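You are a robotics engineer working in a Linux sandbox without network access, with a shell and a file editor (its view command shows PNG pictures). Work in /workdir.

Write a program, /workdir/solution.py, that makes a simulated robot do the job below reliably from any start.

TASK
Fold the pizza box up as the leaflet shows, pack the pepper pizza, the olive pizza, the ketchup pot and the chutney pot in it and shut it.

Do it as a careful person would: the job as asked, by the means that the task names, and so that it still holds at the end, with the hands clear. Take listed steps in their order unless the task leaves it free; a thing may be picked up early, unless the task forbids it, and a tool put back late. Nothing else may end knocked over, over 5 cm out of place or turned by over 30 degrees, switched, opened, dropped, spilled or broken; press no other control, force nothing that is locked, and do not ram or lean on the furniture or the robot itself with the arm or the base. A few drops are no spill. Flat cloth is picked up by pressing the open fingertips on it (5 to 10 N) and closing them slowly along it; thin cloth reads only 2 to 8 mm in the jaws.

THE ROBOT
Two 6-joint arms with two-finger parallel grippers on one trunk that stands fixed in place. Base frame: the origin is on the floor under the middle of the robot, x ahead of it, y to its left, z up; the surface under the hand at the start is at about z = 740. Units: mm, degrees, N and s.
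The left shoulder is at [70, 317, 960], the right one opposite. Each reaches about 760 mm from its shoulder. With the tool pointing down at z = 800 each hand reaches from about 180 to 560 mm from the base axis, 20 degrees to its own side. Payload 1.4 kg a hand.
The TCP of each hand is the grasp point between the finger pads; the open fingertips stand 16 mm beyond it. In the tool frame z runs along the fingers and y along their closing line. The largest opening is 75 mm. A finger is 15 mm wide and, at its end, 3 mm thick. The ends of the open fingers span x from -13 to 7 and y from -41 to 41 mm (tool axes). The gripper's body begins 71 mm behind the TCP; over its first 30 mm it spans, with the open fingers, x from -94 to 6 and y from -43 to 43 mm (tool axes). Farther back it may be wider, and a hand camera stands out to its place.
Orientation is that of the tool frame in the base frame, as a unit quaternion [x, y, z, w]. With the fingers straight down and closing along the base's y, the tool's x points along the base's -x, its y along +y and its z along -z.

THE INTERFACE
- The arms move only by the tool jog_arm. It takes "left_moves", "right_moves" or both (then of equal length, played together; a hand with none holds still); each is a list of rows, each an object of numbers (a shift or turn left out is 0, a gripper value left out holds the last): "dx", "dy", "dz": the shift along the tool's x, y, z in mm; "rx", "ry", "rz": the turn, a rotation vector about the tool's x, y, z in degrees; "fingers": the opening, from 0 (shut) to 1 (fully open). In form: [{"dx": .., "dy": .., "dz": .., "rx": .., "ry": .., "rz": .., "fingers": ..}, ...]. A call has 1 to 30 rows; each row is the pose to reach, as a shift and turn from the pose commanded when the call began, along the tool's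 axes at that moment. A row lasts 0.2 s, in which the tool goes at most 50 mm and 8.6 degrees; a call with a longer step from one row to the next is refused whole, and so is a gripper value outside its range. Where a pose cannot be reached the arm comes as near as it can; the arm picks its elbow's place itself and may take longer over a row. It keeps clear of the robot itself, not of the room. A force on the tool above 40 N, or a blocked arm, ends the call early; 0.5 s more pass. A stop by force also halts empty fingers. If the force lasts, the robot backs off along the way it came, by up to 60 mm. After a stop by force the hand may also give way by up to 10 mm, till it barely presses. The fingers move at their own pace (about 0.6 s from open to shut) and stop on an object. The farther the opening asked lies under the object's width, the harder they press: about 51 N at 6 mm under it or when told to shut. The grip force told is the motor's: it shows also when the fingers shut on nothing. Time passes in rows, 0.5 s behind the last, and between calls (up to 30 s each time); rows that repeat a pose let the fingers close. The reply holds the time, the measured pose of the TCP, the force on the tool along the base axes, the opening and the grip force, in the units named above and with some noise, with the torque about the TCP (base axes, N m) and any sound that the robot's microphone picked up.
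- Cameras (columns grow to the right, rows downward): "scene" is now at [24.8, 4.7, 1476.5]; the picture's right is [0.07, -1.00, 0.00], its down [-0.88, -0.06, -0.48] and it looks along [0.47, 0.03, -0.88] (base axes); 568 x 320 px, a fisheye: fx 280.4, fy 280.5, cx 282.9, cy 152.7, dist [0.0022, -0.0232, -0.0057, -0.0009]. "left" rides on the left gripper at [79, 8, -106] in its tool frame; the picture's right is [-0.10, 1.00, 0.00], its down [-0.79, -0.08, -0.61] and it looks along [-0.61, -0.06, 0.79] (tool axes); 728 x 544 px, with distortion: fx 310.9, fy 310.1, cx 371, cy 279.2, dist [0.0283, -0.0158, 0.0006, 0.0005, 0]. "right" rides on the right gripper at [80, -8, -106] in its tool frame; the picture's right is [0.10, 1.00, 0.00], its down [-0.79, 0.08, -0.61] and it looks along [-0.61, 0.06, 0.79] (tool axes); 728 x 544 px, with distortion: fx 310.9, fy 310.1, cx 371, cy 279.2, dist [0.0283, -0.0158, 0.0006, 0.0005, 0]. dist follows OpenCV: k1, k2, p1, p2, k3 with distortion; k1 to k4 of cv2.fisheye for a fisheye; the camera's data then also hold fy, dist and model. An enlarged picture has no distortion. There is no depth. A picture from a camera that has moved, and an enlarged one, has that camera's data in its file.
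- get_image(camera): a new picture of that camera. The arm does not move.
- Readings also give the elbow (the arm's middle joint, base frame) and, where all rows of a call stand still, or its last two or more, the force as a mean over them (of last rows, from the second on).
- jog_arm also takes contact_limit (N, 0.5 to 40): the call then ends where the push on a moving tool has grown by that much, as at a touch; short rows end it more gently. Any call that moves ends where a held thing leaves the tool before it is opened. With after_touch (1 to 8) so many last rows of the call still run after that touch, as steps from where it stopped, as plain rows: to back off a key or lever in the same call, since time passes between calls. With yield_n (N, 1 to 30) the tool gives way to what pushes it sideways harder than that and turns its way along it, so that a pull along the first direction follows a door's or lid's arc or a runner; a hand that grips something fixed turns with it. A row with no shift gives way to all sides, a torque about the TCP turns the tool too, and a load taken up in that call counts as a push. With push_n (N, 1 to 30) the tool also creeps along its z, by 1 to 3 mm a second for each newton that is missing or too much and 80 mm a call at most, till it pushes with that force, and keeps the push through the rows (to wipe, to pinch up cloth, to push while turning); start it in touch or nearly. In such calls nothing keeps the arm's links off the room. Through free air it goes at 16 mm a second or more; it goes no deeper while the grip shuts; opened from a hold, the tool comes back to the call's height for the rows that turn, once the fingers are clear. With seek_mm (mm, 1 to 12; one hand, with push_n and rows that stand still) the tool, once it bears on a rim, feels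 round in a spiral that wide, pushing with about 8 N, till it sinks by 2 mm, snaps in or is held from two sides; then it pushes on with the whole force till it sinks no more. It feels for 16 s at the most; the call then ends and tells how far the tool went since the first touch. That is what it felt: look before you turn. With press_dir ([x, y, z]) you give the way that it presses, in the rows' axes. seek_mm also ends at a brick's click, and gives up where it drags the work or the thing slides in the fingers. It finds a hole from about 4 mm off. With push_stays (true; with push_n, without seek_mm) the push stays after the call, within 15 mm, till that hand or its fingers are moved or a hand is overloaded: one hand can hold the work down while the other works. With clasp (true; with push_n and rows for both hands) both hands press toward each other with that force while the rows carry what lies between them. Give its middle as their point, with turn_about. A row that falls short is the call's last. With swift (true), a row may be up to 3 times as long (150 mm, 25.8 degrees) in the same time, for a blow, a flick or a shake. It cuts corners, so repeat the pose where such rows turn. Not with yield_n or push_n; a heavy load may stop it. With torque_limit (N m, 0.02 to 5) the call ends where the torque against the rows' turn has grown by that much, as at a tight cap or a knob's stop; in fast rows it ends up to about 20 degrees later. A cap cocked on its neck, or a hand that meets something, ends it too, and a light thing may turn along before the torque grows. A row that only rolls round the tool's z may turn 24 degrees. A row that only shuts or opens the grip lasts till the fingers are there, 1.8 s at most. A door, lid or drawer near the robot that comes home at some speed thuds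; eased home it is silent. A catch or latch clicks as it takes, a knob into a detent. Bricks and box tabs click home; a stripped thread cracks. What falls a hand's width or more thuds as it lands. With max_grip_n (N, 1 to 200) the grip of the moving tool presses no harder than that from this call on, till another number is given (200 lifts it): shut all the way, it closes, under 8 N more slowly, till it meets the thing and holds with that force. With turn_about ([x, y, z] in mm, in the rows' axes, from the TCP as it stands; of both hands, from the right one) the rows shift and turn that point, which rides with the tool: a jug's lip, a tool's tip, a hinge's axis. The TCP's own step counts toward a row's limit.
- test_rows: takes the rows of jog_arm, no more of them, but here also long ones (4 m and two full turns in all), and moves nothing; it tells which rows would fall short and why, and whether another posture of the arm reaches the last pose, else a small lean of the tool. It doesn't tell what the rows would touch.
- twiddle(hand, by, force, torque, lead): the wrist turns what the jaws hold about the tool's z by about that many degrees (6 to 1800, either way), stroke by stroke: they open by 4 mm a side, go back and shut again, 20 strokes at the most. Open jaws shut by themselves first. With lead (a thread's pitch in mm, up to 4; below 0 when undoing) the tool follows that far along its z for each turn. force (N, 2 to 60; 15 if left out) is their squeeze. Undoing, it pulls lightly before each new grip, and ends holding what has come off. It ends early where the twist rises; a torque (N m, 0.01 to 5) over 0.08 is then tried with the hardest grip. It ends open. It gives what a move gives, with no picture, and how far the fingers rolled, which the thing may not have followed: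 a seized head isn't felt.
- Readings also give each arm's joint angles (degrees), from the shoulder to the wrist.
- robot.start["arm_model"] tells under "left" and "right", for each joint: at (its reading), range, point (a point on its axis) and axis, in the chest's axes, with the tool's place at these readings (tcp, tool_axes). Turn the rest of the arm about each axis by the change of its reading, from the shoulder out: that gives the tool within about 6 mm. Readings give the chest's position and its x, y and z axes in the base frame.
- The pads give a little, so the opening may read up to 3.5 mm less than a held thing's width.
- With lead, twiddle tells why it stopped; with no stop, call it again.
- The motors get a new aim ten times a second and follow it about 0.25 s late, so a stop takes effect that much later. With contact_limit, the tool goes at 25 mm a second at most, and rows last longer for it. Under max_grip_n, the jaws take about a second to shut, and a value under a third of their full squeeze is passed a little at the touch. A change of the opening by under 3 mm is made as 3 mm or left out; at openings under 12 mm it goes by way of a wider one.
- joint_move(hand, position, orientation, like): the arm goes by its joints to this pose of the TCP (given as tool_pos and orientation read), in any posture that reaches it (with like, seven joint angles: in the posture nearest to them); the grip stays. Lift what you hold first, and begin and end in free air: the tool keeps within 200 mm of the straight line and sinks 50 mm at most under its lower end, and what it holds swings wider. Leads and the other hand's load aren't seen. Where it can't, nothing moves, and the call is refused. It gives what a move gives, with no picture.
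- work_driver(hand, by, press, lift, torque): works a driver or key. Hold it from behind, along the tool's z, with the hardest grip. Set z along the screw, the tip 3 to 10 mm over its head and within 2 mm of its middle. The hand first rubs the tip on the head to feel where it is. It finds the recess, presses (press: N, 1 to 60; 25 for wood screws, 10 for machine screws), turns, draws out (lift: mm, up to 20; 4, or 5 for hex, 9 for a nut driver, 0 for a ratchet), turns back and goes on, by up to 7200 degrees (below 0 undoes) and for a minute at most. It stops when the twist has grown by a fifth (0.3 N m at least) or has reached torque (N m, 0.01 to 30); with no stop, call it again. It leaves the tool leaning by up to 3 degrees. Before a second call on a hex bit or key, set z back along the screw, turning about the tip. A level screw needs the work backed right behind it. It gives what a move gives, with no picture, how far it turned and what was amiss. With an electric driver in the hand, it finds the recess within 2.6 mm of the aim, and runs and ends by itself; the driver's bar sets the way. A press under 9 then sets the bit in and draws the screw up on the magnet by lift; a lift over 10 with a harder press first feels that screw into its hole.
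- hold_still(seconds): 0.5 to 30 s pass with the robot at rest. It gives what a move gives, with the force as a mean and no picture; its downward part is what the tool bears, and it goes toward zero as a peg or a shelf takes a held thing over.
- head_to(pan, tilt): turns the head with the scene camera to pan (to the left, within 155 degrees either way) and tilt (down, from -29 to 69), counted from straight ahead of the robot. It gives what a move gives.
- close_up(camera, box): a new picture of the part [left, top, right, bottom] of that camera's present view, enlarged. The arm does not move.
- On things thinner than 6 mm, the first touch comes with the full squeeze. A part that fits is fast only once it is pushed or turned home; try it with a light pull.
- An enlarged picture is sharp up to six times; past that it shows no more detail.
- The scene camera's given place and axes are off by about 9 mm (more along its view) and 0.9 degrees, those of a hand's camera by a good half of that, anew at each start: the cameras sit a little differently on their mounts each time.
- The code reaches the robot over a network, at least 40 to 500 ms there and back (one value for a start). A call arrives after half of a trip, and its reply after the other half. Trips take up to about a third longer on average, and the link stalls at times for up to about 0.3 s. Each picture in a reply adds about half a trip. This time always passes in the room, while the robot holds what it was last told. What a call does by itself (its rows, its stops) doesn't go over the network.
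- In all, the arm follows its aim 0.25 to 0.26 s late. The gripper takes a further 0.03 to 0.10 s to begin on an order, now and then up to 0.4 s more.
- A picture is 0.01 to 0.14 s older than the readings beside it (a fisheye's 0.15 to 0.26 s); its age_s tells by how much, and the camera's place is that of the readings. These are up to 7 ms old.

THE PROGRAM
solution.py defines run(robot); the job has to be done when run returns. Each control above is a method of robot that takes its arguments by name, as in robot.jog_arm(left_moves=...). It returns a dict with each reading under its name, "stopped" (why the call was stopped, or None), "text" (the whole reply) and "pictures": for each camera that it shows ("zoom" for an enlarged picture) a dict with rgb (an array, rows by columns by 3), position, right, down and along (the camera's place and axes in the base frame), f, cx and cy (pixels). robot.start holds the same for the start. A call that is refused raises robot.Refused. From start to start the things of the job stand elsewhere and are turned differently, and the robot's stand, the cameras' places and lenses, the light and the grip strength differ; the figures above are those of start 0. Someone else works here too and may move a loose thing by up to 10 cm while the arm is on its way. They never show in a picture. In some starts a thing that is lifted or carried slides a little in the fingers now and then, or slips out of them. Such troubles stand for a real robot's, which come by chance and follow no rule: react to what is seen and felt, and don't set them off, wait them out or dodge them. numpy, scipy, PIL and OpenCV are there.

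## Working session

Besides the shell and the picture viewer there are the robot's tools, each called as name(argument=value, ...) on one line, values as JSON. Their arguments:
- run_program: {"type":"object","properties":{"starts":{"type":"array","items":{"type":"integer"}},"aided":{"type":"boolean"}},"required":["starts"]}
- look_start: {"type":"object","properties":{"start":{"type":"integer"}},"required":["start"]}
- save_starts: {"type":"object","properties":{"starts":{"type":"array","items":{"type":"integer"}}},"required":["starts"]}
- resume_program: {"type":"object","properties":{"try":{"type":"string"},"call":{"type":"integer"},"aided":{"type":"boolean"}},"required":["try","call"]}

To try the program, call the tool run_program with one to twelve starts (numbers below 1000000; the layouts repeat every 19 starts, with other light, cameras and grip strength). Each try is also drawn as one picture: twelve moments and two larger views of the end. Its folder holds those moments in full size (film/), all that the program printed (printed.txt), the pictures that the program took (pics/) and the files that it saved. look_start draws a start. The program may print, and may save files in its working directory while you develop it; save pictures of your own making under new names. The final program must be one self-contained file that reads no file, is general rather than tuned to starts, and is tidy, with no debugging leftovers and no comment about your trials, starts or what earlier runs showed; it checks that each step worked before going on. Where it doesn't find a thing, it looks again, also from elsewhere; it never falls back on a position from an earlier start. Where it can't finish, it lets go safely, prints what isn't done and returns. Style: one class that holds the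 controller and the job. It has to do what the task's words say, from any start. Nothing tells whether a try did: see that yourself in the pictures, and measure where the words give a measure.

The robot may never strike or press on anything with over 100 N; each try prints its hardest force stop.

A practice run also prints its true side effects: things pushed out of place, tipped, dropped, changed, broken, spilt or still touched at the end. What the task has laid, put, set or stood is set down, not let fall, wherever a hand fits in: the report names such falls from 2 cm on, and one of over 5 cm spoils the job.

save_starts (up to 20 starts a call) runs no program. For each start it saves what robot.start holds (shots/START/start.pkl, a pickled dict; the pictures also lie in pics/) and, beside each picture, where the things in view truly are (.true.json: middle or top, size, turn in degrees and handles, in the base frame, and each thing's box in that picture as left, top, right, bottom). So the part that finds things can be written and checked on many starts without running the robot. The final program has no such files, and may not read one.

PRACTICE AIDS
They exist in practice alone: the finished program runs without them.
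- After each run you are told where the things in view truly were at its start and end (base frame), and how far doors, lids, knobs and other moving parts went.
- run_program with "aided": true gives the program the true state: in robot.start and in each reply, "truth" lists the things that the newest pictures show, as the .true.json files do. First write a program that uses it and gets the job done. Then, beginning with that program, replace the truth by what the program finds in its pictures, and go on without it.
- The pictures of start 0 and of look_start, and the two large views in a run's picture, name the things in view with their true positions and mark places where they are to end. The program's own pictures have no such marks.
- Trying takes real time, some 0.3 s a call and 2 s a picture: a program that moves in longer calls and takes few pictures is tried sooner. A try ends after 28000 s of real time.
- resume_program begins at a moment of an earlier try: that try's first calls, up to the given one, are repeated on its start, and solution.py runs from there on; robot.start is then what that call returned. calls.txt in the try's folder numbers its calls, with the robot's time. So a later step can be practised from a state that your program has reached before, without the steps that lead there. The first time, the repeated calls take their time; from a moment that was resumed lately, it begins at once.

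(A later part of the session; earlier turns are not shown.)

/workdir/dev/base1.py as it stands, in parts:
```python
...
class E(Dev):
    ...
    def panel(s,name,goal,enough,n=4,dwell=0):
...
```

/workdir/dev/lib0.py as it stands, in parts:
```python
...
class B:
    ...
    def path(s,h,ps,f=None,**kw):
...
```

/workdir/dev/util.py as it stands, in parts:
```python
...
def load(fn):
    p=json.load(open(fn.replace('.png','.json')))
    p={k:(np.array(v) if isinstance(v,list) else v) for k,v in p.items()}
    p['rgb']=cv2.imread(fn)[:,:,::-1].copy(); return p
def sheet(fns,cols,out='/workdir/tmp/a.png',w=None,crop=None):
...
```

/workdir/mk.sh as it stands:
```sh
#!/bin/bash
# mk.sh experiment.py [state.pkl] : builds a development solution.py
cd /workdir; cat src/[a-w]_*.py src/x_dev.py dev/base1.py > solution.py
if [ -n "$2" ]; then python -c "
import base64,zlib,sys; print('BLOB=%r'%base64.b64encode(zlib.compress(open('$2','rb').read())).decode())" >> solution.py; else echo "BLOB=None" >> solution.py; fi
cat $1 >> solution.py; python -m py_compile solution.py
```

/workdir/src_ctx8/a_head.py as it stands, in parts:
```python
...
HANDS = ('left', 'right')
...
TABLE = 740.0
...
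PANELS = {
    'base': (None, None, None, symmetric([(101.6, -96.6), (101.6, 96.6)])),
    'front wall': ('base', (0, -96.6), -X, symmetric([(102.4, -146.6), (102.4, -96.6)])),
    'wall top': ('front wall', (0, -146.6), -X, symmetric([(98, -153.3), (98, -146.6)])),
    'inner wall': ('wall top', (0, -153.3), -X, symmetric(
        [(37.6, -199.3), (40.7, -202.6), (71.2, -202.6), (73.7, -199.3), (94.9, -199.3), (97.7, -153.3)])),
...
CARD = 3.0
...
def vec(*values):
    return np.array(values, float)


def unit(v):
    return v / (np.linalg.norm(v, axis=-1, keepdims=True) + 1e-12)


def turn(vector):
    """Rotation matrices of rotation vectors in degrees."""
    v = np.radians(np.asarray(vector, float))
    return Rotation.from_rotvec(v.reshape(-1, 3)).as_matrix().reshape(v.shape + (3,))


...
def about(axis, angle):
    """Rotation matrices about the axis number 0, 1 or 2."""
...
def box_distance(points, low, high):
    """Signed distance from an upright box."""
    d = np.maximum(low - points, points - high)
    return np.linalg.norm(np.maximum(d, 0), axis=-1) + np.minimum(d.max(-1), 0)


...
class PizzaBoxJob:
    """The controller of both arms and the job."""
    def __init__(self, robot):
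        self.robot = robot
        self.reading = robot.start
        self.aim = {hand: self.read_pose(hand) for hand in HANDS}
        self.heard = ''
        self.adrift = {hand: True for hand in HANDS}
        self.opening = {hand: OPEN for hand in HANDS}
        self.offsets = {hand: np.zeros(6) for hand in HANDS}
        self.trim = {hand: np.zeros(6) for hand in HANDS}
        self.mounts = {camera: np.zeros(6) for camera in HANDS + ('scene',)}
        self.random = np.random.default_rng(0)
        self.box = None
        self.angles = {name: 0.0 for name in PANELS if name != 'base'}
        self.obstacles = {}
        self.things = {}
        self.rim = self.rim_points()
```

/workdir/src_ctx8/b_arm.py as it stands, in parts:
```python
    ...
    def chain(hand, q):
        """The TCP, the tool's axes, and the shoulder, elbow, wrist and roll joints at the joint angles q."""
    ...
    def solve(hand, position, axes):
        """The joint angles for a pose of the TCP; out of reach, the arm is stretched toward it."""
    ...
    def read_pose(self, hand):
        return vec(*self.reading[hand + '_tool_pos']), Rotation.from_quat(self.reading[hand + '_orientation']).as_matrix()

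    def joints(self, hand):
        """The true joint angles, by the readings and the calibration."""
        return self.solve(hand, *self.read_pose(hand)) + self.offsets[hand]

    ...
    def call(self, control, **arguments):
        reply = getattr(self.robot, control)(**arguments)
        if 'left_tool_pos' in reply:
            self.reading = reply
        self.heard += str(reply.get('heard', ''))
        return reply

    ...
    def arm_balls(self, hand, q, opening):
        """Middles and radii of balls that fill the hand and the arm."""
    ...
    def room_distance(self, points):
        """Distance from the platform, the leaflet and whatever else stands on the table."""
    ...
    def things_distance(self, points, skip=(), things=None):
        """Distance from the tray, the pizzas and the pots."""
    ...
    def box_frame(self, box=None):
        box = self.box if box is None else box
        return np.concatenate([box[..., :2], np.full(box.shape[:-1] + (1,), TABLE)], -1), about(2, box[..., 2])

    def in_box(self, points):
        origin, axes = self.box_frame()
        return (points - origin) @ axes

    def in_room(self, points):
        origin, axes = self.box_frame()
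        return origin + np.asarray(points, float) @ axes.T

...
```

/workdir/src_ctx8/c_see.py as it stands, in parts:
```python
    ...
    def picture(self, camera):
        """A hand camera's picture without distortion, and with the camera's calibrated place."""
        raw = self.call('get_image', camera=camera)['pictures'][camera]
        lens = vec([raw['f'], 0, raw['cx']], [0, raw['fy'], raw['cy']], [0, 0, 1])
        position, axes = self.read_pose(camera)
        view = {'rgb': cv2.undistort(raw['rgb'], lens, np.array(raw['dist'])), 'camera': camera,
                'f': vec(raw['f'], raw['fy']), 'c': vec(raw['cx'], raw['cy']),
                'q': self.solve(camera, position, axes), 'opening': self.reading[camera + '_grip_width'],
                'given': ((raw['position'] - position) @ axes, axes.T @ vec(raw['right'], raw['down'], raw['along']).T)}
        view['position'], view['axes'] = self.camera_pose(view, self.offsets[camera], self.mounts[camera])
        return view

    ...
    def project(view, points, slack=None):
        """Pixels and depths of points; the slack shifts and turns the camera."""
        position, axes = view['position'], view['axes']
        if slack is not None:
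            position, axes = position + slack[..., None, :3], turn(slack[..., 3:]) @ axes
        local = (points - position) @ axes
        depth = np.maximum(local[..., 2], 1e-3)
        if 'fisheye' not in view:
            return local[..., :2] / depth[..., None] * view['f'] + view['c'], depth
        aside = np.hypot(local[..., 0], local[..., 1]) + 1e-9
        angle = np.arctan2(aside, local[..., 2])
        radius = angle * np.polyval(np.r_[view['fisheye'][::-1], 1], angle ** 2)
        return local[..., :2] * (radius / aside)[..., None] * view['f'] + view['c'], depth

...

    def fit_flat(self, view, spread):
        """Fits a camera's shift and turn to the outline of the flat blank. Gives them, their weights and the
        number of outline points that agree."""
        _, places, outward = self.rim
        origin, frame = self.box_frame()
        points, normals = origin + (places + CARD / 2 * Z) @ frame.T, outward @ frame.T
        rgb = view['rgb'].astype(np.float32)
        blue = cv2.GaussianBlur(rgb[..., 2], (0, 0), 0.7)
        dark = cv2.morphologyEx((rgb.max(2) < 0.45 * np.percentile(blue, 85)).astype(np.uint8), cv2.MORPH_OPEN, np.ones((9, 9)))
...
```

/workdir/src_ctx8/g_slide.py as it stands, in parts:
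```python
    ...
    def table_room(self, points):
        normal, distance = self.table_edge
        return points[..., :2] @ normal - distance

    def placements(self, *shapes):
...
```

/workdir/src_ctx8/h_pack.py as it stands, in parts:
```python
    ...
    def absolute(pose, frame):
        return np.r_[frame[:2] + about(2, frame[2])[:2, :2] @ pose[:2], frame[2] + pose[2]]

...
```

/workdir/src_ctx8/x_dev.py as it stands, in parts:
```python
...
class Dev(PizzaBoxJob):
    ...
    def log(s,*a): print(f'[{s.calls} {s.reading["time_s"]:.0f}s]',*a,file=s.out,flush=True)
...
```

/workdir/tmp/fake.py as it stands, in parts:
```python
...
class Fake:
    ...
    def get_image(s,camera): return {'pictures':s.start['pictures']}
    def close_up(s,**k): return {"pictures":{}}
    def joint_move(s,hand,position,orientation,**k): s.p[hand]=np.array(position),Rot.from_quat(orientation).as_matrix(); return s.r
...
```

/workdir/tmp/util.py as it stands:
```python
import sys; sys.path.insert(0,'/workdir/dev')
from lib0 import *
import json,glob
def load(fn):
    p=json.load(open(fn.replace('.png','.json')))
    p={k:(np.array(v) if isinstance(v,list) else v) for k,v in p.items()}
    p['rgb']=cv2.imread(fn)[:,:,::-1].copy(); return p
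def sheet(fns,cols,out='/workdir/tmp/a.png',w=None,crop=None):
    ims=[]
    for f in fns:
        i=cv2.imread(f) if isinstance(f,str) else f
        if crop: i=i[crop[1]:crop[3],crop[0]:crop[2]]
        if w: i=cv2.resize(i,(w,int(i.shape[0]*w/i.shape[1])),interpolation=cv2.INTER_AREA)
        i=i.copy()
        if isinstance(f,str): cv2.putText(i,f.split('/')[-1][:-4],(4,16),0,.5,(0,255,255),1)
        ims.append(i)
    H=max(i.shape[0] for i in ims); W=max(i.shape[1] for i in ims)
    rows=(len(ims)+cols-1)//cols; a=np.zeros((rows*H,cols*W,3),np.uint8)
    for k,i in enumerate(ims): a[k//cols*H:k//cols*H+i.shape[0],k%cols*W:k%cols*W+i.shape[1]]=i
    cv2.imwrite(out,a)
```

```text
truly, at the start (base frame, mm): pizza box middle [303.0, -124.0, 741.0], turned 148.0 degrees; pepper pizza middle [748.0, 65.0, 755.0], turned -127.0 degrees; pizza box inside top [302.0, -125.0, 743.0], turned 148.0 degrees; olive pizza middle [677.0, 113.0, 755.0], turned -123.0 degrees; ketchup pot middle [610.0, 206.0, 760.0], turned -125.0 degrees; chutney pot middle [567.0, 144.0, 760.0], turned -125.0 degrees; pizza box front wall middle [368.0, -21.0, 741.0], turned to -0.0 degrees (shut 90.0, open 0.0); pizza box wall top middle [383.0, 3.0, 741.0], turned to -0.0 degrees (shut 90.0, open 0.0); pizza box right side middle [196.0, -56.0, 741.0], turned to 0.0 degrees (shut 90.0, open 0.0); pizza box left side middle [410.0, -191.0, 741.0], turned to 0.0 degrees (shut 90.0, open 0.0); pizza box inner wall middle [398.0, 27.0, 741.0], turned to 0.0 degrees (shut 90.0, open 0.0); pizza box right front ear middle [261.0, 47.0, 741.0], turned to -0.0 degrees (shut 90.0, open 0.0); pizza box back wall middle [238.0, -227.0, 741.0], turned to -0.0 degrees (shut 90.0, open 0.0); pizza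 box left front ear middle [475.0, -87.0, 741.0], turned to -0.0 degrees (shut 90.0, open 0.0); pizza box left back ear middle [346.0, -294.0, 741.0], turned to 0.0 degrees (shut 90.0, open 0.0); box leaflet middle [468.0, -375.0, 873.0], turned -130.0 degrees
truly, at the end (base frame, mm): pizza box middle [303.0, -124.0, 741.0], turned 148.0 degrees; pepper pizza middle [748.0, 65.0, 755.0], turned -127.0 degrees; pizza box inside top [302.0, -125.0, 743.0], turned 148.0 degrees; olive pizza middle [677.0, 113.0, 755.0], turned -123.0 degrees; ketchup pot middle [610.0, 206.0, 760.0], turned -125.0 degrees; chutney pot middle [567.0, 144.0, 760.0], turned -125.0 degrees; pizza box lid flap middle [117.0, -420.0, 741.0], turned to 0.0 degrees (shut 90.0, open 0.0); pizza box lid middle [176.0, -325.0, 741.0], turned to 0.0 degrees (shut 90.0, open 0.0); pizza box left lid wing middle [273.0, -390.0, 741.0], turned to 0.0 degrees (shut 90.0, open 0.0); pizza box back wall middle [238.0, -227.0, 741.0], turned to -0.0 degrees (shut 90.0, open 0.0); box leaflet middle [468.0, -375.0, 873.0], turned -130.0 degrees; pizza box left back ear middle [346.0, -294.0, 741.0], turned to 0.0 degrees (shut 90.0, open 0.0)
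truly, parts that move: pizza box front wall turns from 90 (shut) to 0 (open) degrees: -0 at the start, -0 to -0 on the way, -0 at the end; pizza box wall top turns from 90 (shut) to 0 (open) degrees: -0 at the start, -0 to -0 on the way, -0 at the end; pizza box right side turns from 90 (shut) to 0 (open) degrees: 0 at the start, 0 to 0 on the way, 0 at the end; pizza box left side turns from 90 (shut) to 0 (open) degrees: 0 at the start, 0 to 0 on the way, 0 at the end; pizza box inner wall turns from 90 (shut) to 0 (open) degrees: 0 at the start, 0 to 0 on the way, 0 at the end; pizza box right front ear turns from 90 (shut) to 0 (open) degrees: -0 at the start, -0 to -0 on the way, -0 at the end; pizza box back wall turns from 90 (shut) to 0 (open) degrees: -0 at the start, -0 to -0 on the way, -0 at the end; pizza box left front ear turns from 90 (shut) to 0 (open) degrees: -0 at the start, -0 to -0 on the way, -0 at the end

start 10: the program ran to its end; ended at 75 s after 43 calls; force stops 0; side effects: none; picture: runs/064_start10/film.png
truly, at the start (base frame, mm): pizza box middle [283.0, -199.0, 741.0], turned 177.0 degrees; pepper pizza middle [404.0, 98.0, 755.0], turned 107.0 degrees; pizza box inside top [283.0, -201.0, 743.0], turned 177.0 degrees; olive pizza middle [485.0, 126.0, 755.0], turned 111.0 degrees; ketchup pot middle [599.0, 125.0, 760.0], turned 109.0 degrees; chutney pot middle [575.0, 197.0, 760.0], turned 109.0 degrees; pizza box left side middle [409.0, -207.0, 741.0], turned to 0.0 degrees (shut 90.0, open 0.0); pizza box front wall middle [290.0, -78.0, 741.0], turned to -0.0 degrees (shut 90.0, open 0.0); pizza box left front ear middle [416.0, -85.0, 741.0], turned to -0.0 degrees (shut 90.0, open 0.0);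 serving tray middle [502.0, 132.0, 747.0], turned 109.0 degrees; pizza box back wall middle [276.0, -321.0, 741.0], turned to -0.0 degrees (shut 90.0, open 0.0); pizza box left back ear middle [402.0, -328.0, 741.0], turned to 0.0 degrees (shut 90.0, open 0.0); pizza box wall top middle [292.0, -50.0, 741.0], turned to -0.0 degrees (shut 90.0, open 0.0); pizza box inner wall middle [293.0, -22.0, 741.0], turned to 0.0 degrees (shut 90.0, open 0.0); pizza box lid middle [269.0, -437.0, 741.0], turned to 0.0 degrees (shut 90.0, open 0.0); pizza box left lid wing middle [385.0, -448.0, 741.0], turned to 0.0 degrees (shut 90.0, open 0.0)
truly, at the end (base frame, mm): pizza box middle [283.0, -199.0, 741.0], turned 177.0 degrees; pepper pizza middle [404.0, 98.0, 755.0], turned 107.0 degrees; pizza box inside top [283.0, -201.0, 743.0], turned 177.0 degrees; olive pizza middle [485.0, 126.0, 755.0], turned 111.0 degrees; ketchup pot middle [599.0, 125.0, 760.0], turned 109.0 degrees; chutney pot middle [575.0, 197.0, 760.0], turned 109.0 degrees; pizza box right lid wing middle [152.0, -434.0, 741.0], turned to 0.0 degrees (shut 90.0, open 0.0); pizza box lid flap middle [262.0, -549.0, 741.0], turned to 0.0 degrees (shut 90.0, open 0.0); pizza box lid middle [269.0, -437.0, 741.0], turned to 0.0 degrees (shut 90.0, open 0.0); pizza box back wall middle [276.0, -321.0, 741.0], turned to -0.0 degrees (shut 90.0, open 0.0); blue t-shirt middle [413.0, 549.0, 772.0], its own corners (two of the hem, then the upper outer ends) [[334.0, 545.0, 741.0], [406.0, 553.0, 741.0], [462.0, 451.0, 741.0], [358.0, 626.0, 741.0]], the middle of its top edge [497.0, 527.0, 745.0], 20% lying open; pizza box left lid wing middle [385.0, -448.0, 741.0], turned to 0.0 degrees (shut 90.0, open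 0.0); pizza box left back ear middle [402.0, -328.0, 741.0], turned to 0.0 degrees (shut 90.0, open 0.0)
truly, parts that move: pizza box left side turns from 90 (shut) to 0 (open) degrees: 0 at the start, 0 to 0 on the way, 0 at the end; pizza box front wall turns from 90 (shut) to 0 (open) degrees: -0 at the start, -0 to -0 on the way, -0 at the end; pizza box left front ear turns from 90 (shut) to 0 (open) degrees: -0 at the start, -0 to -0 on the way, -0 at the end; pizza box back wall turns from 90 (shut) to 0 (open) degrees: -0 at the start, -0 to -0 on the way, -0 at the end; pizza box left back ear turns from 90 (shut) to 0 (open) degrees: 0 at the start, 0 to 0 on the way, 0 at the end; pizza box wall top turns from 90 (shut) to 0 (open) degrees: -0 at the start, -0 to -0 on the way, -0 at the end; pizza box inner wall turns from 90 (shut) to 0 (open) degrees: 0 at the start, 0 to 0 on the way, 0 at the end; pizza box lid turns from 90 (shut) to 0 (open) degrees: 0 at the start, 0 to 0 on the way, 0 at the end

start 11: the program crashed; ended at 14 s after 15 calls; force stops 0; side effects: none; picture: runs/064_start11/film.png
truly, at the start (base frame, mm): pizza box middle [323.0, -77.0, 741.0], turned 136.0 degrees; pepper pizza middle [721.0, 257.0, 755.0], turned -62.0 degrees; pizza box inside top [321.0, -78.0, 743.0], turned 136.0 degrees; olive pizza middle [647.0, 214.0, 755.0], turned -58.0 degrees; ketchup pot middle [534.0, 192.0, 760.0], turned -60.0 degrees; chutney pot middle [573.0, 126.0, 760.0], turned -60.0 degrees; pizza box right side middle [232.0, 11.0, 741.0], turned to 0.0 degrees (shut 90.0, open 0.0); pizza box right front ear middle [317.0, 99.0, 741.0], turned to -0.0 degrees (shut 90.0, open 0.0); pizza box right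 back ear middle [147.0, -76.0, 741.0], turned to 0.0 degrees (shut 90.0, open 0.0); pizza box back wall middle [238.0, -165.0, 741.0], turned to -0.0 degrees (shut 90.0, open 0.0); pizza box front wall middle [407.0, 10.0, 741.0], turned to -0.0 degrees (shut 90.0, open 0.0); pizza box wall top middle [427.0, 31.0, 741.0], turned to -0.0 degrees (shut 90.0, open 0.0); pizza box left side middle [414.0, -165.0, 741.0], turned to 0.0 degrees (shut 90.0, open 0.0); pizza box inner wall middle [447.0, 51.0, 741.0], turned to 0.0 degrees (shut 90.0, open 0.0); pizza box left back ear middle [329.0, -252.0, 741.0], turned to 0.0 degrees (shut 90.0, open 0.0); pizza box left front ear middle [499.0, -77.0, 741.0], turned to -0.0 degrees (shut 90.0, open 0.0)
truly, at the end (base frame, mm): pizza box middle [323.0, -77.0, 741.0], turned 136.0 degrees; pepper pizza middle [721.0, 257.0, 755.0], turned -62.0 degrees; pizza box inside top [321.0, -78.0, 743.0], turned 136.0 degrees; olive pizza middle [647.0, 214.0, 755.0], turned -58.0 degrees; ketchup pot middle [534.0, 192.0, 760.0], turned -60.0 degrees; chutney pot middle [573.0, 126.0, 760.0], turned -60.0 degrees; pizza box left lid wing middle [238.0, -332.0, 741.0], turned to 0.0 degrees (shut 90.0, open 0.0); pizza box lid middle [157.0, -248.0, 741.0], turned to 0.0 degrees (shut 90.0, open 0.0); pizza box left back ear middle [329.0, -252.0, 741.0], turned to 0.0 degrees (shut 90.0, open 0.0)
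truly, parts that move: pizza box right side turns from 90 (shut) to 0 (open) degrees: 0 at the start, 0 to 0 on the way, 0 at the end; pizza box right front ear turns from 90 (shut) to 0 (open) degrees: -0 at the start, -0 to -0 on the way, -0 at the end; pizza box right back ear turns from 90 (shut) to 0 (open) degrees: 0 at the start, 0 to 0 on the way, 0 at the end; pizza box back wall turns from 90 (shut) to 0 (open) degrees: -0 at the start, -0 to -0 on the way, -0 at the end; pizza box front wall turns from 90 (shut) to 0 (open) degrees: -0 at the start, -0 to -0 on the way, -0 at the end; pizza box wall top turns from 90 (shut) to 0 (open) degrees: -0 at the start, -0 to -0 on the way, -0 at the end; pizza box left side turns from 90 (shut) to 0 (open) degrees: 0 at the start, 0 to 0 on the way, 0 at the end; pizza box inner wall turns from 90 (shut) to 0 (open) degrees: 0 at the start, 0 to 0 on the way, 0 at the end
Traceback (most recent call last):
  File "solution.py", line 1530, in run
    s.obstacles['leaflet']=(vec(*L['centre'][:2],TABLE),L['yaw'],vec(-210,-96.5,0),vec(210,96.5,265),36)
                                 ~^^^^^^^^^^
TypeError: 'NoneType' object is not subscriptable
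```

```bash
cd /workdir
ls runs/064_start0/pics | tr '\n' ' '; cd tmp; python -c "
from util import *
sheet([sorted(glob.glob('../runs/064_start%d/pics/*_scene.png'%s))[1] for s in range(12)],3)
"
```

```text
000_left.json 000_left.png 000_right.json 000_right.png 000_scene.json 000_scene.png 006_scene.json 006_scene.png 007_zoom.json 007_zoom.png 008_zoom.json 008_zoom.png 009_zoom.json 009_zoom.png 010_zoom.json 010_zoom.png 011_zoom.json 011_zoom.png 012_zoom.json 012_zoom.png 013_scene.json 013_scene.png 014_zoom.json 014_zoom.png 015_zoom.json 015_zoom.png 016_zoom.json 016_zoom.png 
```

View /workdir/tmp/a.png

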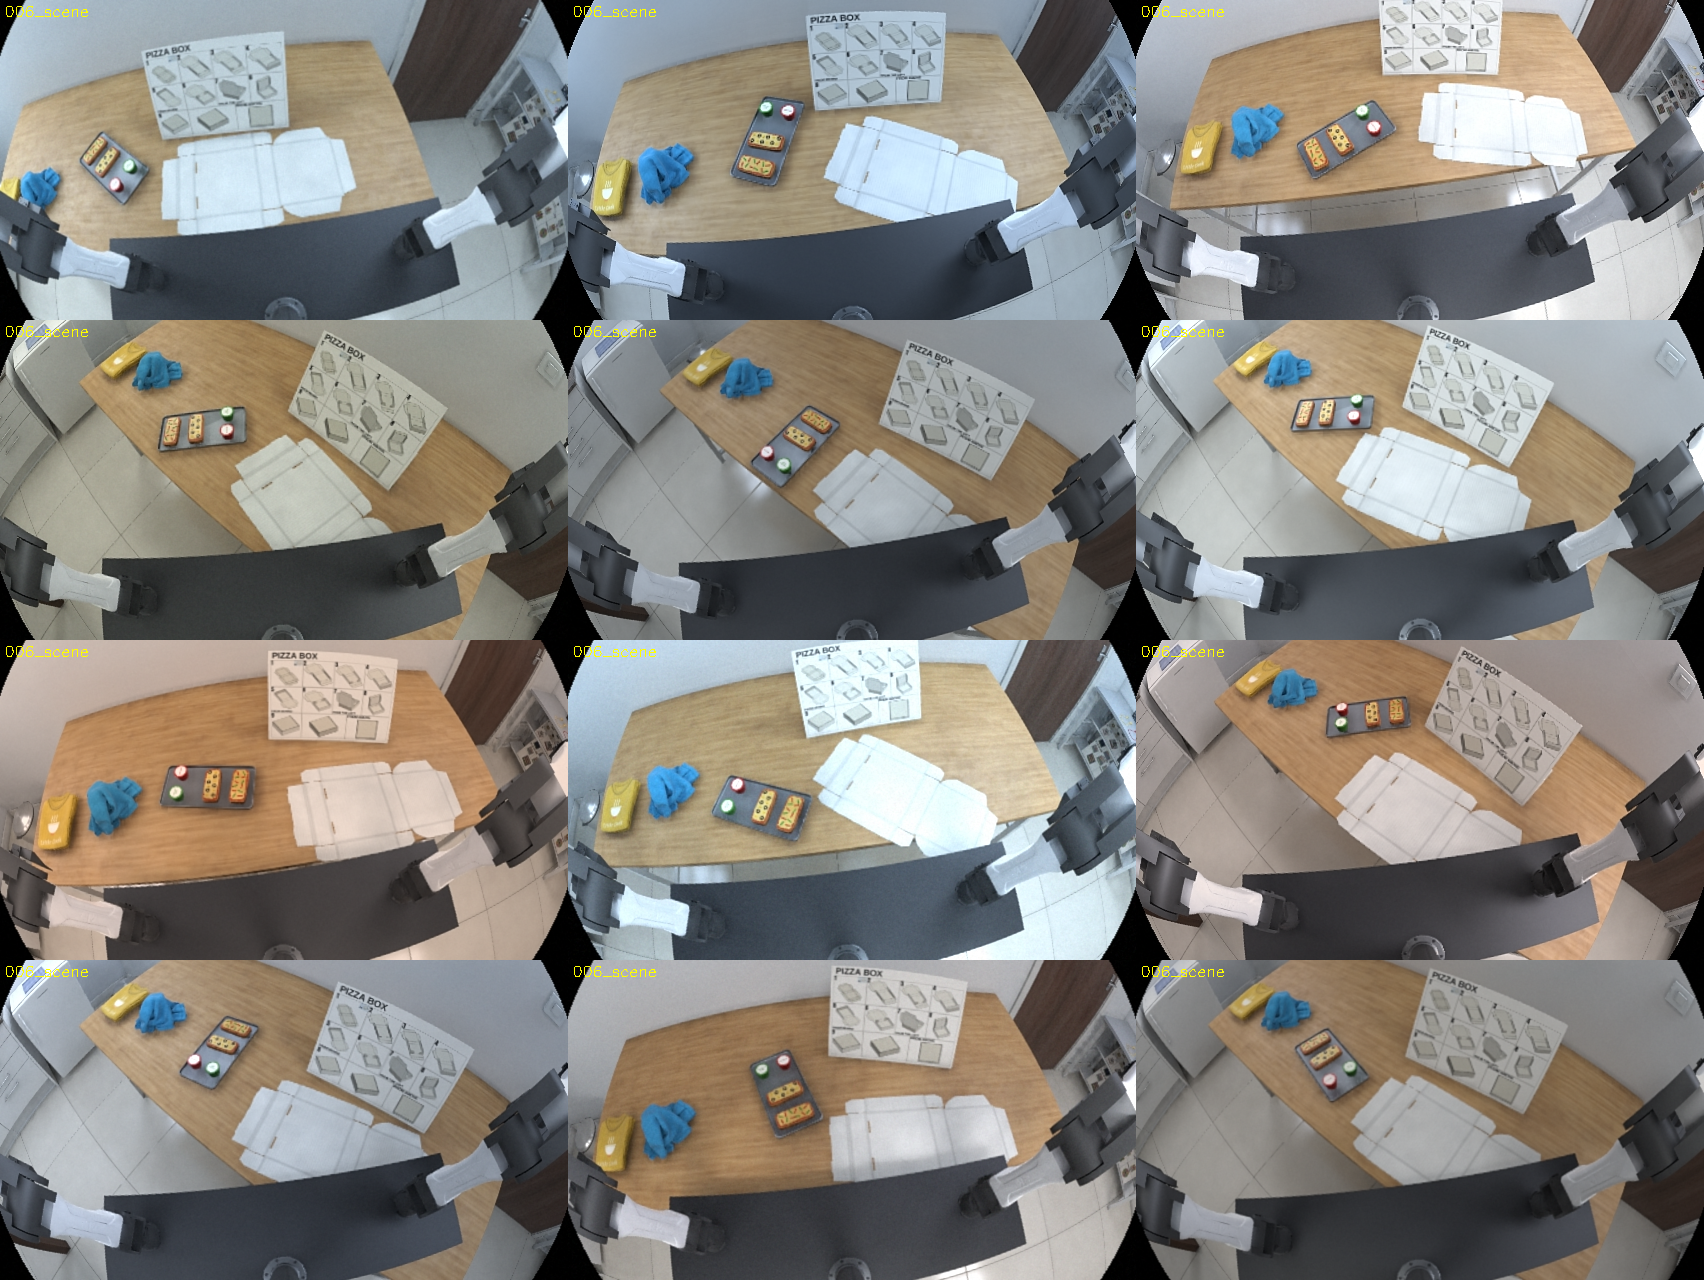

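```bash
cd /workdir/tmp; python -c "
from util import *
sheet(['../runs/064_start%d/pics/015_zoom.png'%s for s in (0,3,6,7,8,11)],3,crop=(100,100,470,470))
"
```

```text
(no output)
```

View /workdir/tmp/a.png

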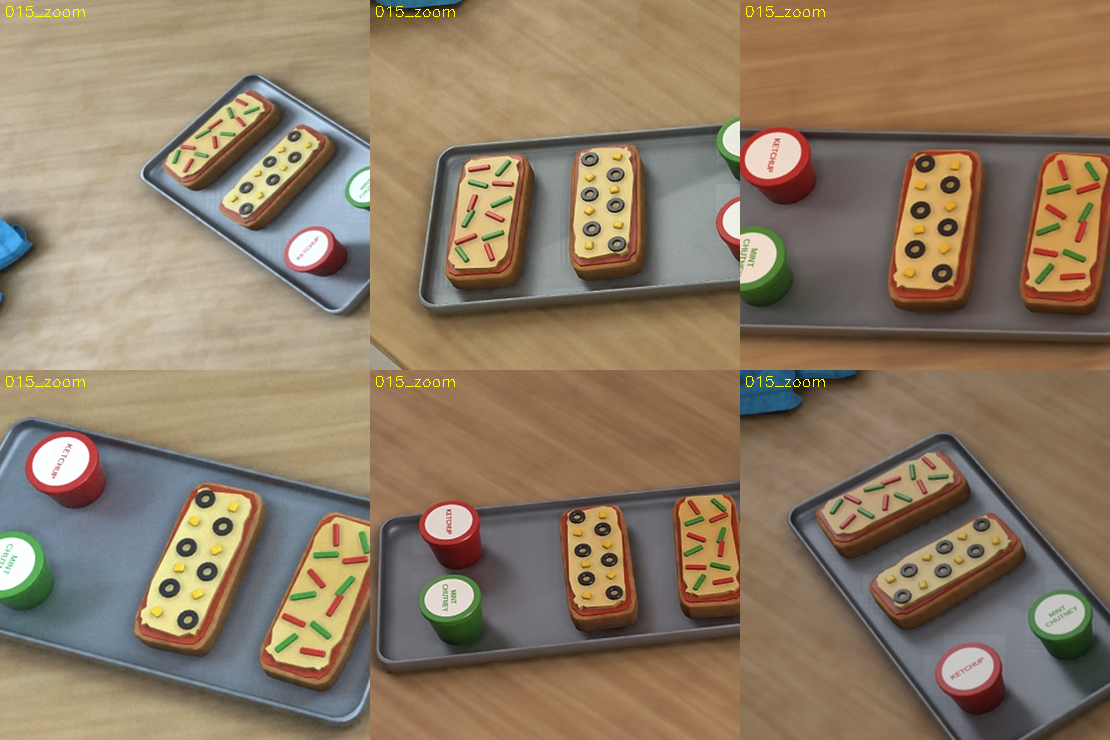

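```bash
cd /workdir; cp -r src src_ctx9; python - <<'E'
s=open('src/c_see.py').read()
i=s.index('    def fit_flat(')
open('src/c3_calibrate.py','w').write('\n    # ---------------------------------------------------------------- calibration on the flat blank\n\n'+s[i:])
E
rm src/c_see.py
cat > src/c1_pictures.py <<'E'

    # ---------------------------------------------------------------- pictures

    def picture(self, camera, around=None):
        """A picture with the camera's calibrated place. The scene camera's can be enlarged around some points."""
        if around is None:
            raw = self.call('get_image', camera=camera)['pictures'][camera]
        else:
            pixels = self.project(self.placed(self.overview), around)[0]
            size = self.overview['rgb'].shape[1::-1]
            corners = np.clip([pixels.min(0) - 4, pixels.max(0) + 4], [[0, 0], [24, 24]], [np.subtract(size, 24), size])
            raw = self.call('close_up', camera=camera, box=corners.astype(int).ravel().tolist())['pictures']['zoom']
        return self.view_of(camera, raw)

    def view_of(self, camera, raw):
        view = {'camera': camera, 'rgb': raw['rgb'], 'f': vec(raw['f'], raw.get('fy', raw['f'])), 'c': vec(raw['cx'], raw['cy']),
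                'given': (vec(*raw['position']), vec(raw['right'], raw['down'], raw['along']).T)}
        if camera in HANDS:
            lens = vec([raw['f'], 0, raw['cx']], [0, raw['fy'], raw['cy']], [0, 0, 1])
            position, axes = self.read_pose(camera)
            view.update(rgb=cv2.undistort(raw['rgb'], lens, np.array(raw['dist'])), q=self.solve(camera, position, axes),
                        given=((view['given'][0] - position) @ axes, axes.T @ view['given'][1]))
        elif 'dist' in raw:
            view['fisheye'] = np.r_[raw['dist'][::-1], 1]
        return self.placed(view)

    def placed(self, view):
        position, axes = self.camera_pose(view, self.offsets.get(view['camera']), self.mounts[view['camera']])
        return dict(view, position=position, axes=axes)

    def camera_pose(self, view, offsets, mount):
        position, axes = view['given'][0] + mount[:3], turn(mount[3:]) @ view['given'][1]
        if view['camera'] == 'scene':
            return position, axes
        tcp, tool, _ = self.chain(view['camera'], view['q'] + offsets)
        return tcp + tool @ position, tool @ axes

    @staticmethod
    def project(view, points, slack=None):
        """Pixels and depths of points; the slack shifts and turns the camera."""
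        position, axes = view['position'], view['axes']
        if slack is not None:
            position, axes = position + slack[..., None, :3], turn(slack[..., 3:]) @ axes
        local = (points - position) @ axes
        depth = np.maximum(local[..., 2], 1e-3)
        if 'fisheye' not in view:
            return local[..., :2] / depth[..., None] * view['f'] + view['c'], depth
        aside = np.hypot(local[..., 0], local[..., 1]) + 1e-9
        angle = np.arctan2(aside, local[..., 2])
        radius = angle * np.polyval(view['fisheye'], angle ** 2)
        return local[..., :2] * (radius / aside)[..., None] * view['f'] + view['c'], depth

    @staticmethod
    def sample(image, pixels, order=1, outside=0.0):
        return map_coordinates(image, [pixels[..., 1], pixels[..., 0]], order=order, cval=outside)

    @staticmethod
    def grid(middle, reach, scale, height=0.0):
        """Points on a level square over the table; columns run along x, rows along y."""
        steps = scale * np.arange(-int(reach / scale), int(reach / scale) + 1)
        x, y = np.meshgrid(middle[0] + steps, middle[1] + steps)
        return np.stack([x, y, np.full(x.shape, TABLE + height)], -1)

    def from_above(self, view, image, points):
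        """An image of a view at the points of a grid."""
        pixels = np.clip(self.project(view, points)[0], -9, 9999).astype(np.float32)
        return cv2.remap(image.astype(np.float32), pixels, None, cv2.INTER_LINEAR)

    @staticmethod
    def tints(view):
        """Blue against red, red against green, and the brightness, all as logarithms."""
        colour = np.log(cv2.GaussianBlur(view['rgb'].astype(np.float32), (0, 0), 0.8) + 6)
        return colour @ np.float32([[-1, 1, 1 / 3], [0, -1, 1 / 3], [1, 0, 1 / 3]])

    def colours(self, view):
        """Paleness (0 for the table's wood, 1 for card), and redness and brightness against the card's."""
        card, wood = self.palette[view['camera']]
        tints = self.tints(view) - card
        return 1 - tints[..., 0] / (wood - card)[0], tints[..., 1], tints[..., 2]

    def match(self, view, image, pattern, height, middle, reach, scale, turns):
        """The pose (x, y, turn) near a middle at which a level pattern fits an image best, and how well it does.
        The pattern is drawn at a millimetre a pixel."""
        for _ in range(2):
            half = int(np.hypot(*pattern.shape[:2]) / 2 / scale)
            points = self.grid(middle, (int(reach / scale) + half + 0.5) * scale, scale, height)
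            above, soft = self.from_above(view, image, points), cv2.GaussianBlur(pattern, (0, 0), 0.4 * scale)
            fits = []
            for angle in turns:
                warp = scale * about(2, -angle)[:2, :2]
                warp = np.c_[warp, (vec(*pattern.shape[1::-1]) - 1) / 2 - warp @ [half, half]]
                kernel = cv2.warpAffine(soft, warp, (2 * half + 1,) * 2, flags=cv2.INTER_LINEAR | cv2.WARP_INVERSE_MAP)
                _, score, _, (column, row) = cv2.minMaxLoc(cv2.matchTemplate(above, kernel, cv2.TM_CCORR))
                fits.append((score * scale ** 2 / abs(pattern).sum(), *points[row + half, column + half, :2], angle))
            score, *middle, angle = max(fits)
            turns = angle + np.linspace(-0.6, 0.6, 9) * (turns[1] - turns[0]) if len(turns) > 1 else turns
            reach, scale = 2 * scale, scale / 3
        return vec(*middle, angle), score
E
cat > src/c2_survey.py <<'E'

    # ---------------------------------------------------------------- finding things

    @staticmethod
    def edge_pattern(outlines, band):
        """Plus along the inside of some outlines, minus along the outside."""
        half = (abs(np.vstack(outlines)).max(0) + 3 * band).astype(int)
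        shape = np.zeros(2 * half[::-1] + 1, np.float32)
        for outline in outlines:
            cv2.fillPoly(shape, [np.int32(np.round(outline + half))], 1)
        return shape - cv2.GaussianBlur(shape, (0, 0), band)

    @staticmethod
    def thing_pattern(name):
        """A pizza's rim of sauce round its cheese, or a pot's coloured ring round its white label."""
        if name.endswith('pot'):
            radius = np.hypot(*np.meshgrid(np.arange(-26, 27), np.arange(-26, 27)))
            ring, label = (radius > 19) & (radius < 23), (radius > 11) & (radius < 17.5)
            return np.float32(np.dstack([ring / ring.sum(), label / label.sum()]))
        x, y = np.meshgrid(abs(np.arange(-66, 67)), abs(np.arange(-36, 37)))
        out = box_distance(np.dstack([x, y]), -vec(45, 14), vec(45, 14)) - 8
        bands = [(out > low) & (out < high) for low, high in ((-2.5, 1.5), (-9, -4), (3.5, 7))]
        return np.float32(sum(weight * band / band.sum() for weight, band in zip((1, -0.75, -0.25), bands)))

    def find_thing(self, view, name, middle, reach):
        """The pose of a pizza or a pot near a place, or None."""
        pale, red, bright = self.colours(view)
        if name.endswith('pot'):
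            ring = np.clip((red - 0.4) / 0.5 if 'ketchup' in name else -red / 0.4, -1, 1)
            label = np.clip(2 * pale - 1, -1, 1) * (abs(red) < 0.3)
            pose, score = self.match(view, np.dstack([ring, label]), self.thing_pattern(name), 36, middle, reach, 2.1, [0])
            return pose, score
        marks = red < -0.08 if 'pepper' in name else (bright < cv2.blur(bright, (25, 25)) - 0.3) & (red < 0.25) & (pale > 0.4)
        rim = self.thing_pattern(name)
        top = np.pad(np.ones((28, 88), np.float32), ((22, 23), (22, 23)))
        image = np.dstack([np.clip(red, 0, 1) * 4, np.minimum(cv2.blur(np.float32(marks), (15, 15)), 0.15) * 12])
        return self.match(view, image, np.dstack([rim, top / top.sum()]), 22, middle, reach, 2.1, np.arange(0, 180, 6.0))

    def survey(self):
        """Finds the table, the blank, the leaflet, the tray and the clutter in one picture of the head's."""
        view = self.overview = self.picture('scene')
        tints, points = self.tints(view), self.grid((500, 0), 1200, 6)
        above = self.from_above(view, tints, points)
        near = above[(abs(points[..., 0] - 450) < 200) & (abs(points[..., 1] - 100) < 350)]
        wood = np.median(near[near[:, 0] < np.percentile(near[:, 0], 45)], 0)
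        self.palette['scene'] = wood + np.float32([0.7, -0.3, 0.3]), wood
        unlike = abs(above - wood)
        wooden = cv2.morphologyEx(np.uint8((unlike < [0.28, 0.14, 0.55]).all(-1)), cv2.MORPH_OPEN, np.ones((3, 3)))
        _, labels, sizes, _ = cv2.connectedComponentsWithStats(wooden, connectivity=4)
        large = np.isin(labels, 1 + np.flatnonzero(sizes[1:, 4] > 0.1 * sizes[1:, 4].max()))
        middle, size, yaw = cv2.minAreaRect(np.float32(points[large][:, :2]))
        self.table = vec(*middle, yaw), vec(*size) / 2 + 3

        pale = self.colours(view)[0]
        image = (np.clip(pale, 0, 1) - 0.5) * (pale < 1.8) * ~self.hidden(view)
        outlines = [np.array(panel[3]) - [0, 85] for panel in PANELS.values()]
        pose, score = self.match(view, image, self.edge_pattern(outlines, 14), CARD, (350, -100), 550, 9, np.arange(0, 360, 5.0))
        self.box = self.absolute(vec(0, -85, 0), pose)
        self.scores = [score]
        self.learn_palette(view)

        ground = self.on_table(view, self.pixels(view), 0)
        local = self.in_box(ground)
        image *= box_distance(local[..., :2], vec(-153, -204), vec(153, 373)) > 0
        foot = self.edge_pattern([vec([-210, 0], [210, 0], [210, 90], [-210, 90])], 10)
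        foot[len(foot) // 2 + 45:] = 0
        pose, score = self.match(view, image, foot, 0, (550, -100), 550, 9, np.arange(-170, -10, 5.0))
        origin = self.box_frame(self.absolute(vec(0, 96.5, 0), pose))[0]
        self.obstacles['leaflet'] = origin, pose[2], vec(-215, -96.5, 0), vec(215, 96.5, 265), 36
        self.scores.append(score)

        image *= ~self.hidden(view)
        tray = self.edge_pattern([vec(75, 150) * [[1, 1], [-1, 1], [-1, -1], [1, -1]]], 10)
        self.things['tray'], score = self.match(view, image, tray, 8, (550, 150), 550, 9, np.arange(0, 180, 6.0))
        self.scores.append(score)

        pale = self.from_above(view, pale, points + 20 * Z)
        gaudy = (abs(pale - 0.55) > 1.2) & (self.table_room(points) > 0) & (self.things_distance(points) > 20) & (points[..., 0] > 230)
        count, labels = cv2.connectedComponents(cv2.morphologyEx(np.uint8(gaudy), cv2.MORPH_OPEN, np.ones((6, 6))))
        for number in range(1, count):
            middle, size, yaw = cv2.minAreaRect(np.float32(points[labels == number][:, :2]))
            self.obstacles[number] = vec(*middle, TABLE), yaw, -vec(*size, 0) / 2, vec(*size, 120) / 2, 0

    def learn_palette(self, view):
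        """Takes the colours of card and wood from both sides of the flat blank's outline."""
        _, places, outward = self.rim
        tints, hidden = self.tints(view), self.hidden(view)
        colours = []
        for shift in (-14, 14):
            points = self.in_room(places + shift * outward)
            pixels = self.project(view, points)[0]
            seen = ~self.sample(hidden, pixels, 0, True) & (self.table_room(points) > 15)
            colours.append(np.float32([np.median(self.sample(tints[..., i], pixels[seen])) for i in range(3)]))
        self.palette[view['camera']] = tuple(colours)

    @staticmethod
    def pixels(view, every=1):
        rows, columns = view['rgb'].shape[:2]
        return np.dstack(np.meshgrid(np.arange(0, columns, every), np.arange(0, rows, every))) + (every - 1) / 2

    @staticmethod
    def rays(view, pixels):
        flat = (pixels - view['c']) / view['f']
        if 'fisheye' in view:
            angles, radius = np.linspace(0, 1.4, 100), np.linalg.norm(flat, axis=-1, keepdims=True) + 1e-9
            flat = flat / radius * np.tan(np.interp(radius, angles * np.polyval(view['fisheye'], angles ** 2), angles))
        return unit(np.concatenate([flat, np.ones_like(flat[..., :1])], -1)) @ view['axes'].T

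    def on_table(self, view, pixels, height):
        """Where the rays through some pixels are at this height over the table."""
        rays = self.rays(view, pixels)
        return view['position'] + rays * max(view['position'][2] - TABLE - height, 0) / np.maximum(-rays[..., 2:], 0.02)

    def hidden(self, view, skip=()):
        """The pixels that show an arm, the platform, the leaflet or one of the things."""
        pixels = self.pixels(view, 4)
        rays, hidden = self.rays(view, pixels), np.zeros(pixels.shape[:2], bool)
        for height in (4, 16, 28, 57, 85, 115, 145, 205, 260):
            points = self.on_table(view, pixels, height)
            hidden |= (self.room_distance(points) < 10) | (height < 40 and self.things_distance(points, skip) < 8)
        for hand in HANDS:
            if hand != view['camera']:
                for middle, radius in zip(*self.arm_balls(hand, self.joints(hand), self.opening[hand])):
                    toward = middle - view['position']
                    hidden |= rays @ toward > np.sqrt(max(toward @ toward - (radius + 12) ** 2, 0))
        return cv2.resize(np.uint8(hidden), view['rgb'].shape[1::-1], interpolation=cv2.INTER_NEAREST) > 0
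E
python - <<'E'
import re
p='/workdir/src/g_slide.py'; s=open(p).read()
s=s.replace('''        normal, distance = self.table_edge
        return points[..., :2] @ normal - distance
''','''        pose, half = self.table
        return -box_distance((points[..., :2] - pose[:2]) @ about(2, pose[2])[:2, :2], -half, half)
''')
open(p,'w').write(s)
p='/workdir/src/a_head.py'; s=open(p).read()
s=s.replace("        self.box = None\n","        self.palette = {}\n        self.overview = self.table = self.box = None\n")
open(p,'w').write(s)
E
sed -i 's#cat src/\[a-w\]_\*.py#cat src/[a-w]*.py#' mk.sh
cat > tmp/sv.py <<'E'
from util import *
import pickle,sys,os,time
os.chdir('/workdir/tmp/fk'); sys.path.insert(0,'/workdir'); import solution as S
class R:
    def __init__(s,d):
        st=int(d.split('start')[1])%19; s.start=pickle.load(open(f'/workdir/shots/{st}/start.pkl','rb')); s.d=d
        for h in S.HANDS:
            p,a,_=S.PizzaBoxJob.chain(h,S.PARKED); s.start[h+'_tool_pos']=p; s.start[h+'_orientation']=S.Rotation.from_matrix(a).as_quat()
    def get_image(s,camera): return {'pictures':{'scene':load(s.d+'/pics/006_scene.png')}}
ims=[]
for st in (map(int,sys.argv[1:]) if sys.argv[1:] else range(12)):
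    d=f'/workdir/runs/064_start{st}'; j=S.PizzaBoxJob(R(d)); T=pickle.load(open(d+'/out.pkl','rb'))['T']; t=time.time(); j.survey()
    def tp(n): return np.r_[T[n]['centre'][:2],T[n]['yaw']] if n in T else np.full(3,np.nan)
    def df(a,b,m=360): e=a-b; e[2]=(e[2]+m/2)%m-m/2; return e
    L=j.obstacles['leaflet']
    print(st,'%.1fs'%(time.time()-t),np.round(j.scores,2),'box',df(j.box,tp('pizza box')),'leaf',df(np.r_[L[0][:2],L[1]],tp('box leaflet')),'tray',df(j.things['tray'],tp('serving tray'),180),'table',np.round(j.table[0]),np.round(j.table[1]),len(j.obstacles))
    v=j.overview; im=cv2.resize(v['rgb'][...,::-1],None,fx=1,fy=1).copy()
    def line(P,c):
        P=np.array(P); P=np.vstack([np.linspace(a,b,12) for a,b in zip(P,np.roll(P,-1,0))]); cv2.polylines(im,[np.int32(j.project(v,P)[0]*8)],True,c,1,cv2.LINE_AA,3)
    def rect(pose,h,z=0): o,a=j.box_frame(pose); return o+np.c_[np.array(h)*[[1,1],[-1,1],[-1,-1],[1,-1]],[z]*4]@a.T
    line(rect(*j.table),(0,0,255)); line(rect(j.things['tray'],(75,150),14),(0,255,255))
    for p in S.PANELS.values(): line(j.in_room(np.c_[p[3],[3]*len(p[3])]),(255,0,0))
    for n,(o,yaw,lo,hi,lean) in j.obstacles.items():
        line(o+np.array([[lo[0],lo[1],0],[hi[0],lo[1],0],[hi[0],hi[1],hi[2]*(lean>0)],[lo[0],hi[1],hi[2]*(lean>0)]])@S.about(2,yaw).T,(255,0,255))
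    ims.append(im)
sheet(ims,3)
E
echo "" > dev/nil.py; ./mk.sh dev/nil.py; cd tmp; python sv.py
```

```text
0 0.3s [0.1 0.2 0.2] box [ 1.8 -9.   0.5] leaf [nan nan nan] tray [  4.  -20.   -0.7] table [529. 344.   0.] [373. 860.] 2
1 0.3s [0.1 0.2 0.1] box [ 4.9  1.6 -0.2] leaf [nan nan nan] tray [nan nan nan] table [557.  69.  90.] [936. 414.] 2
2 0.3s [0.2 0.2 0.2] box [18.8  3.7  0.5] leaf [nan nan nan] tray [nan nan nan] table [713.  -2.   1.] [412. 915.] 2
3 0.3s [0.1 0.2 0.2] box [-1.8 -5.5 -0.8] leaf [nan nan nan] tray [nan nan nan] table [681. -35.  44.] [924. 409.] 3
4 0.3s [0.1 0.2 0.2] box [-3.6 -9.5  0.8] leaf [nan nan nan] tray [ -9.  -11.    0.3] table [ 655. -113.   46.] [850. 398.] 2
5 0.3s [0.2 0.2 0.2] box [ 1.4 -5.5 -0.5] leaf [nan nan nan] tray [nan nan nan] table [719.   6.  44.] [912. 402.] 2
6 0.3s [0.2 0.2 0.2] box [-6. 16.  2.] leaf [nan nan nan] tray [nan nan nan] table [573.  23.   1.] [392. 896.] 2
7 0.3s [0.1 0.2 0.1] box [-5.1 11.5  0.5] leaf [nan nan nan] tray [nan nan nan] table [635.  66.  90.] [903. 402.] 2
8 0.3s [0.1 0.2 0.2] box [ 20.5 -11.3  -0.5] leaf [ 16.4 -18.3  -0.2] tray [nan nan nan] table [710. -36.  45.] [932. 415.] 2
9 0.3s [0.1 0.2 0.2] box [20.4 -3.1 -0.2] leaf [26.9 -3.   0. ] tray [nan nan nan] table [692. -48.  45.] [907. 415.] 2
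10 0.3s [0.1 0.2 0.2] box [15.2  6.8 -0.5] leaf [17.5  5.2 -0.2] tray [18.   6.  -0.1] table [566.  69.   0.] [405. 924.] 2
11 0.3s [0.1 0.2 0.2] box [19.5  5.7  0.5] leaf [nan nan nan] tray [nan nan nan] table [699.   4.  45.] [946. 435.] 4
```

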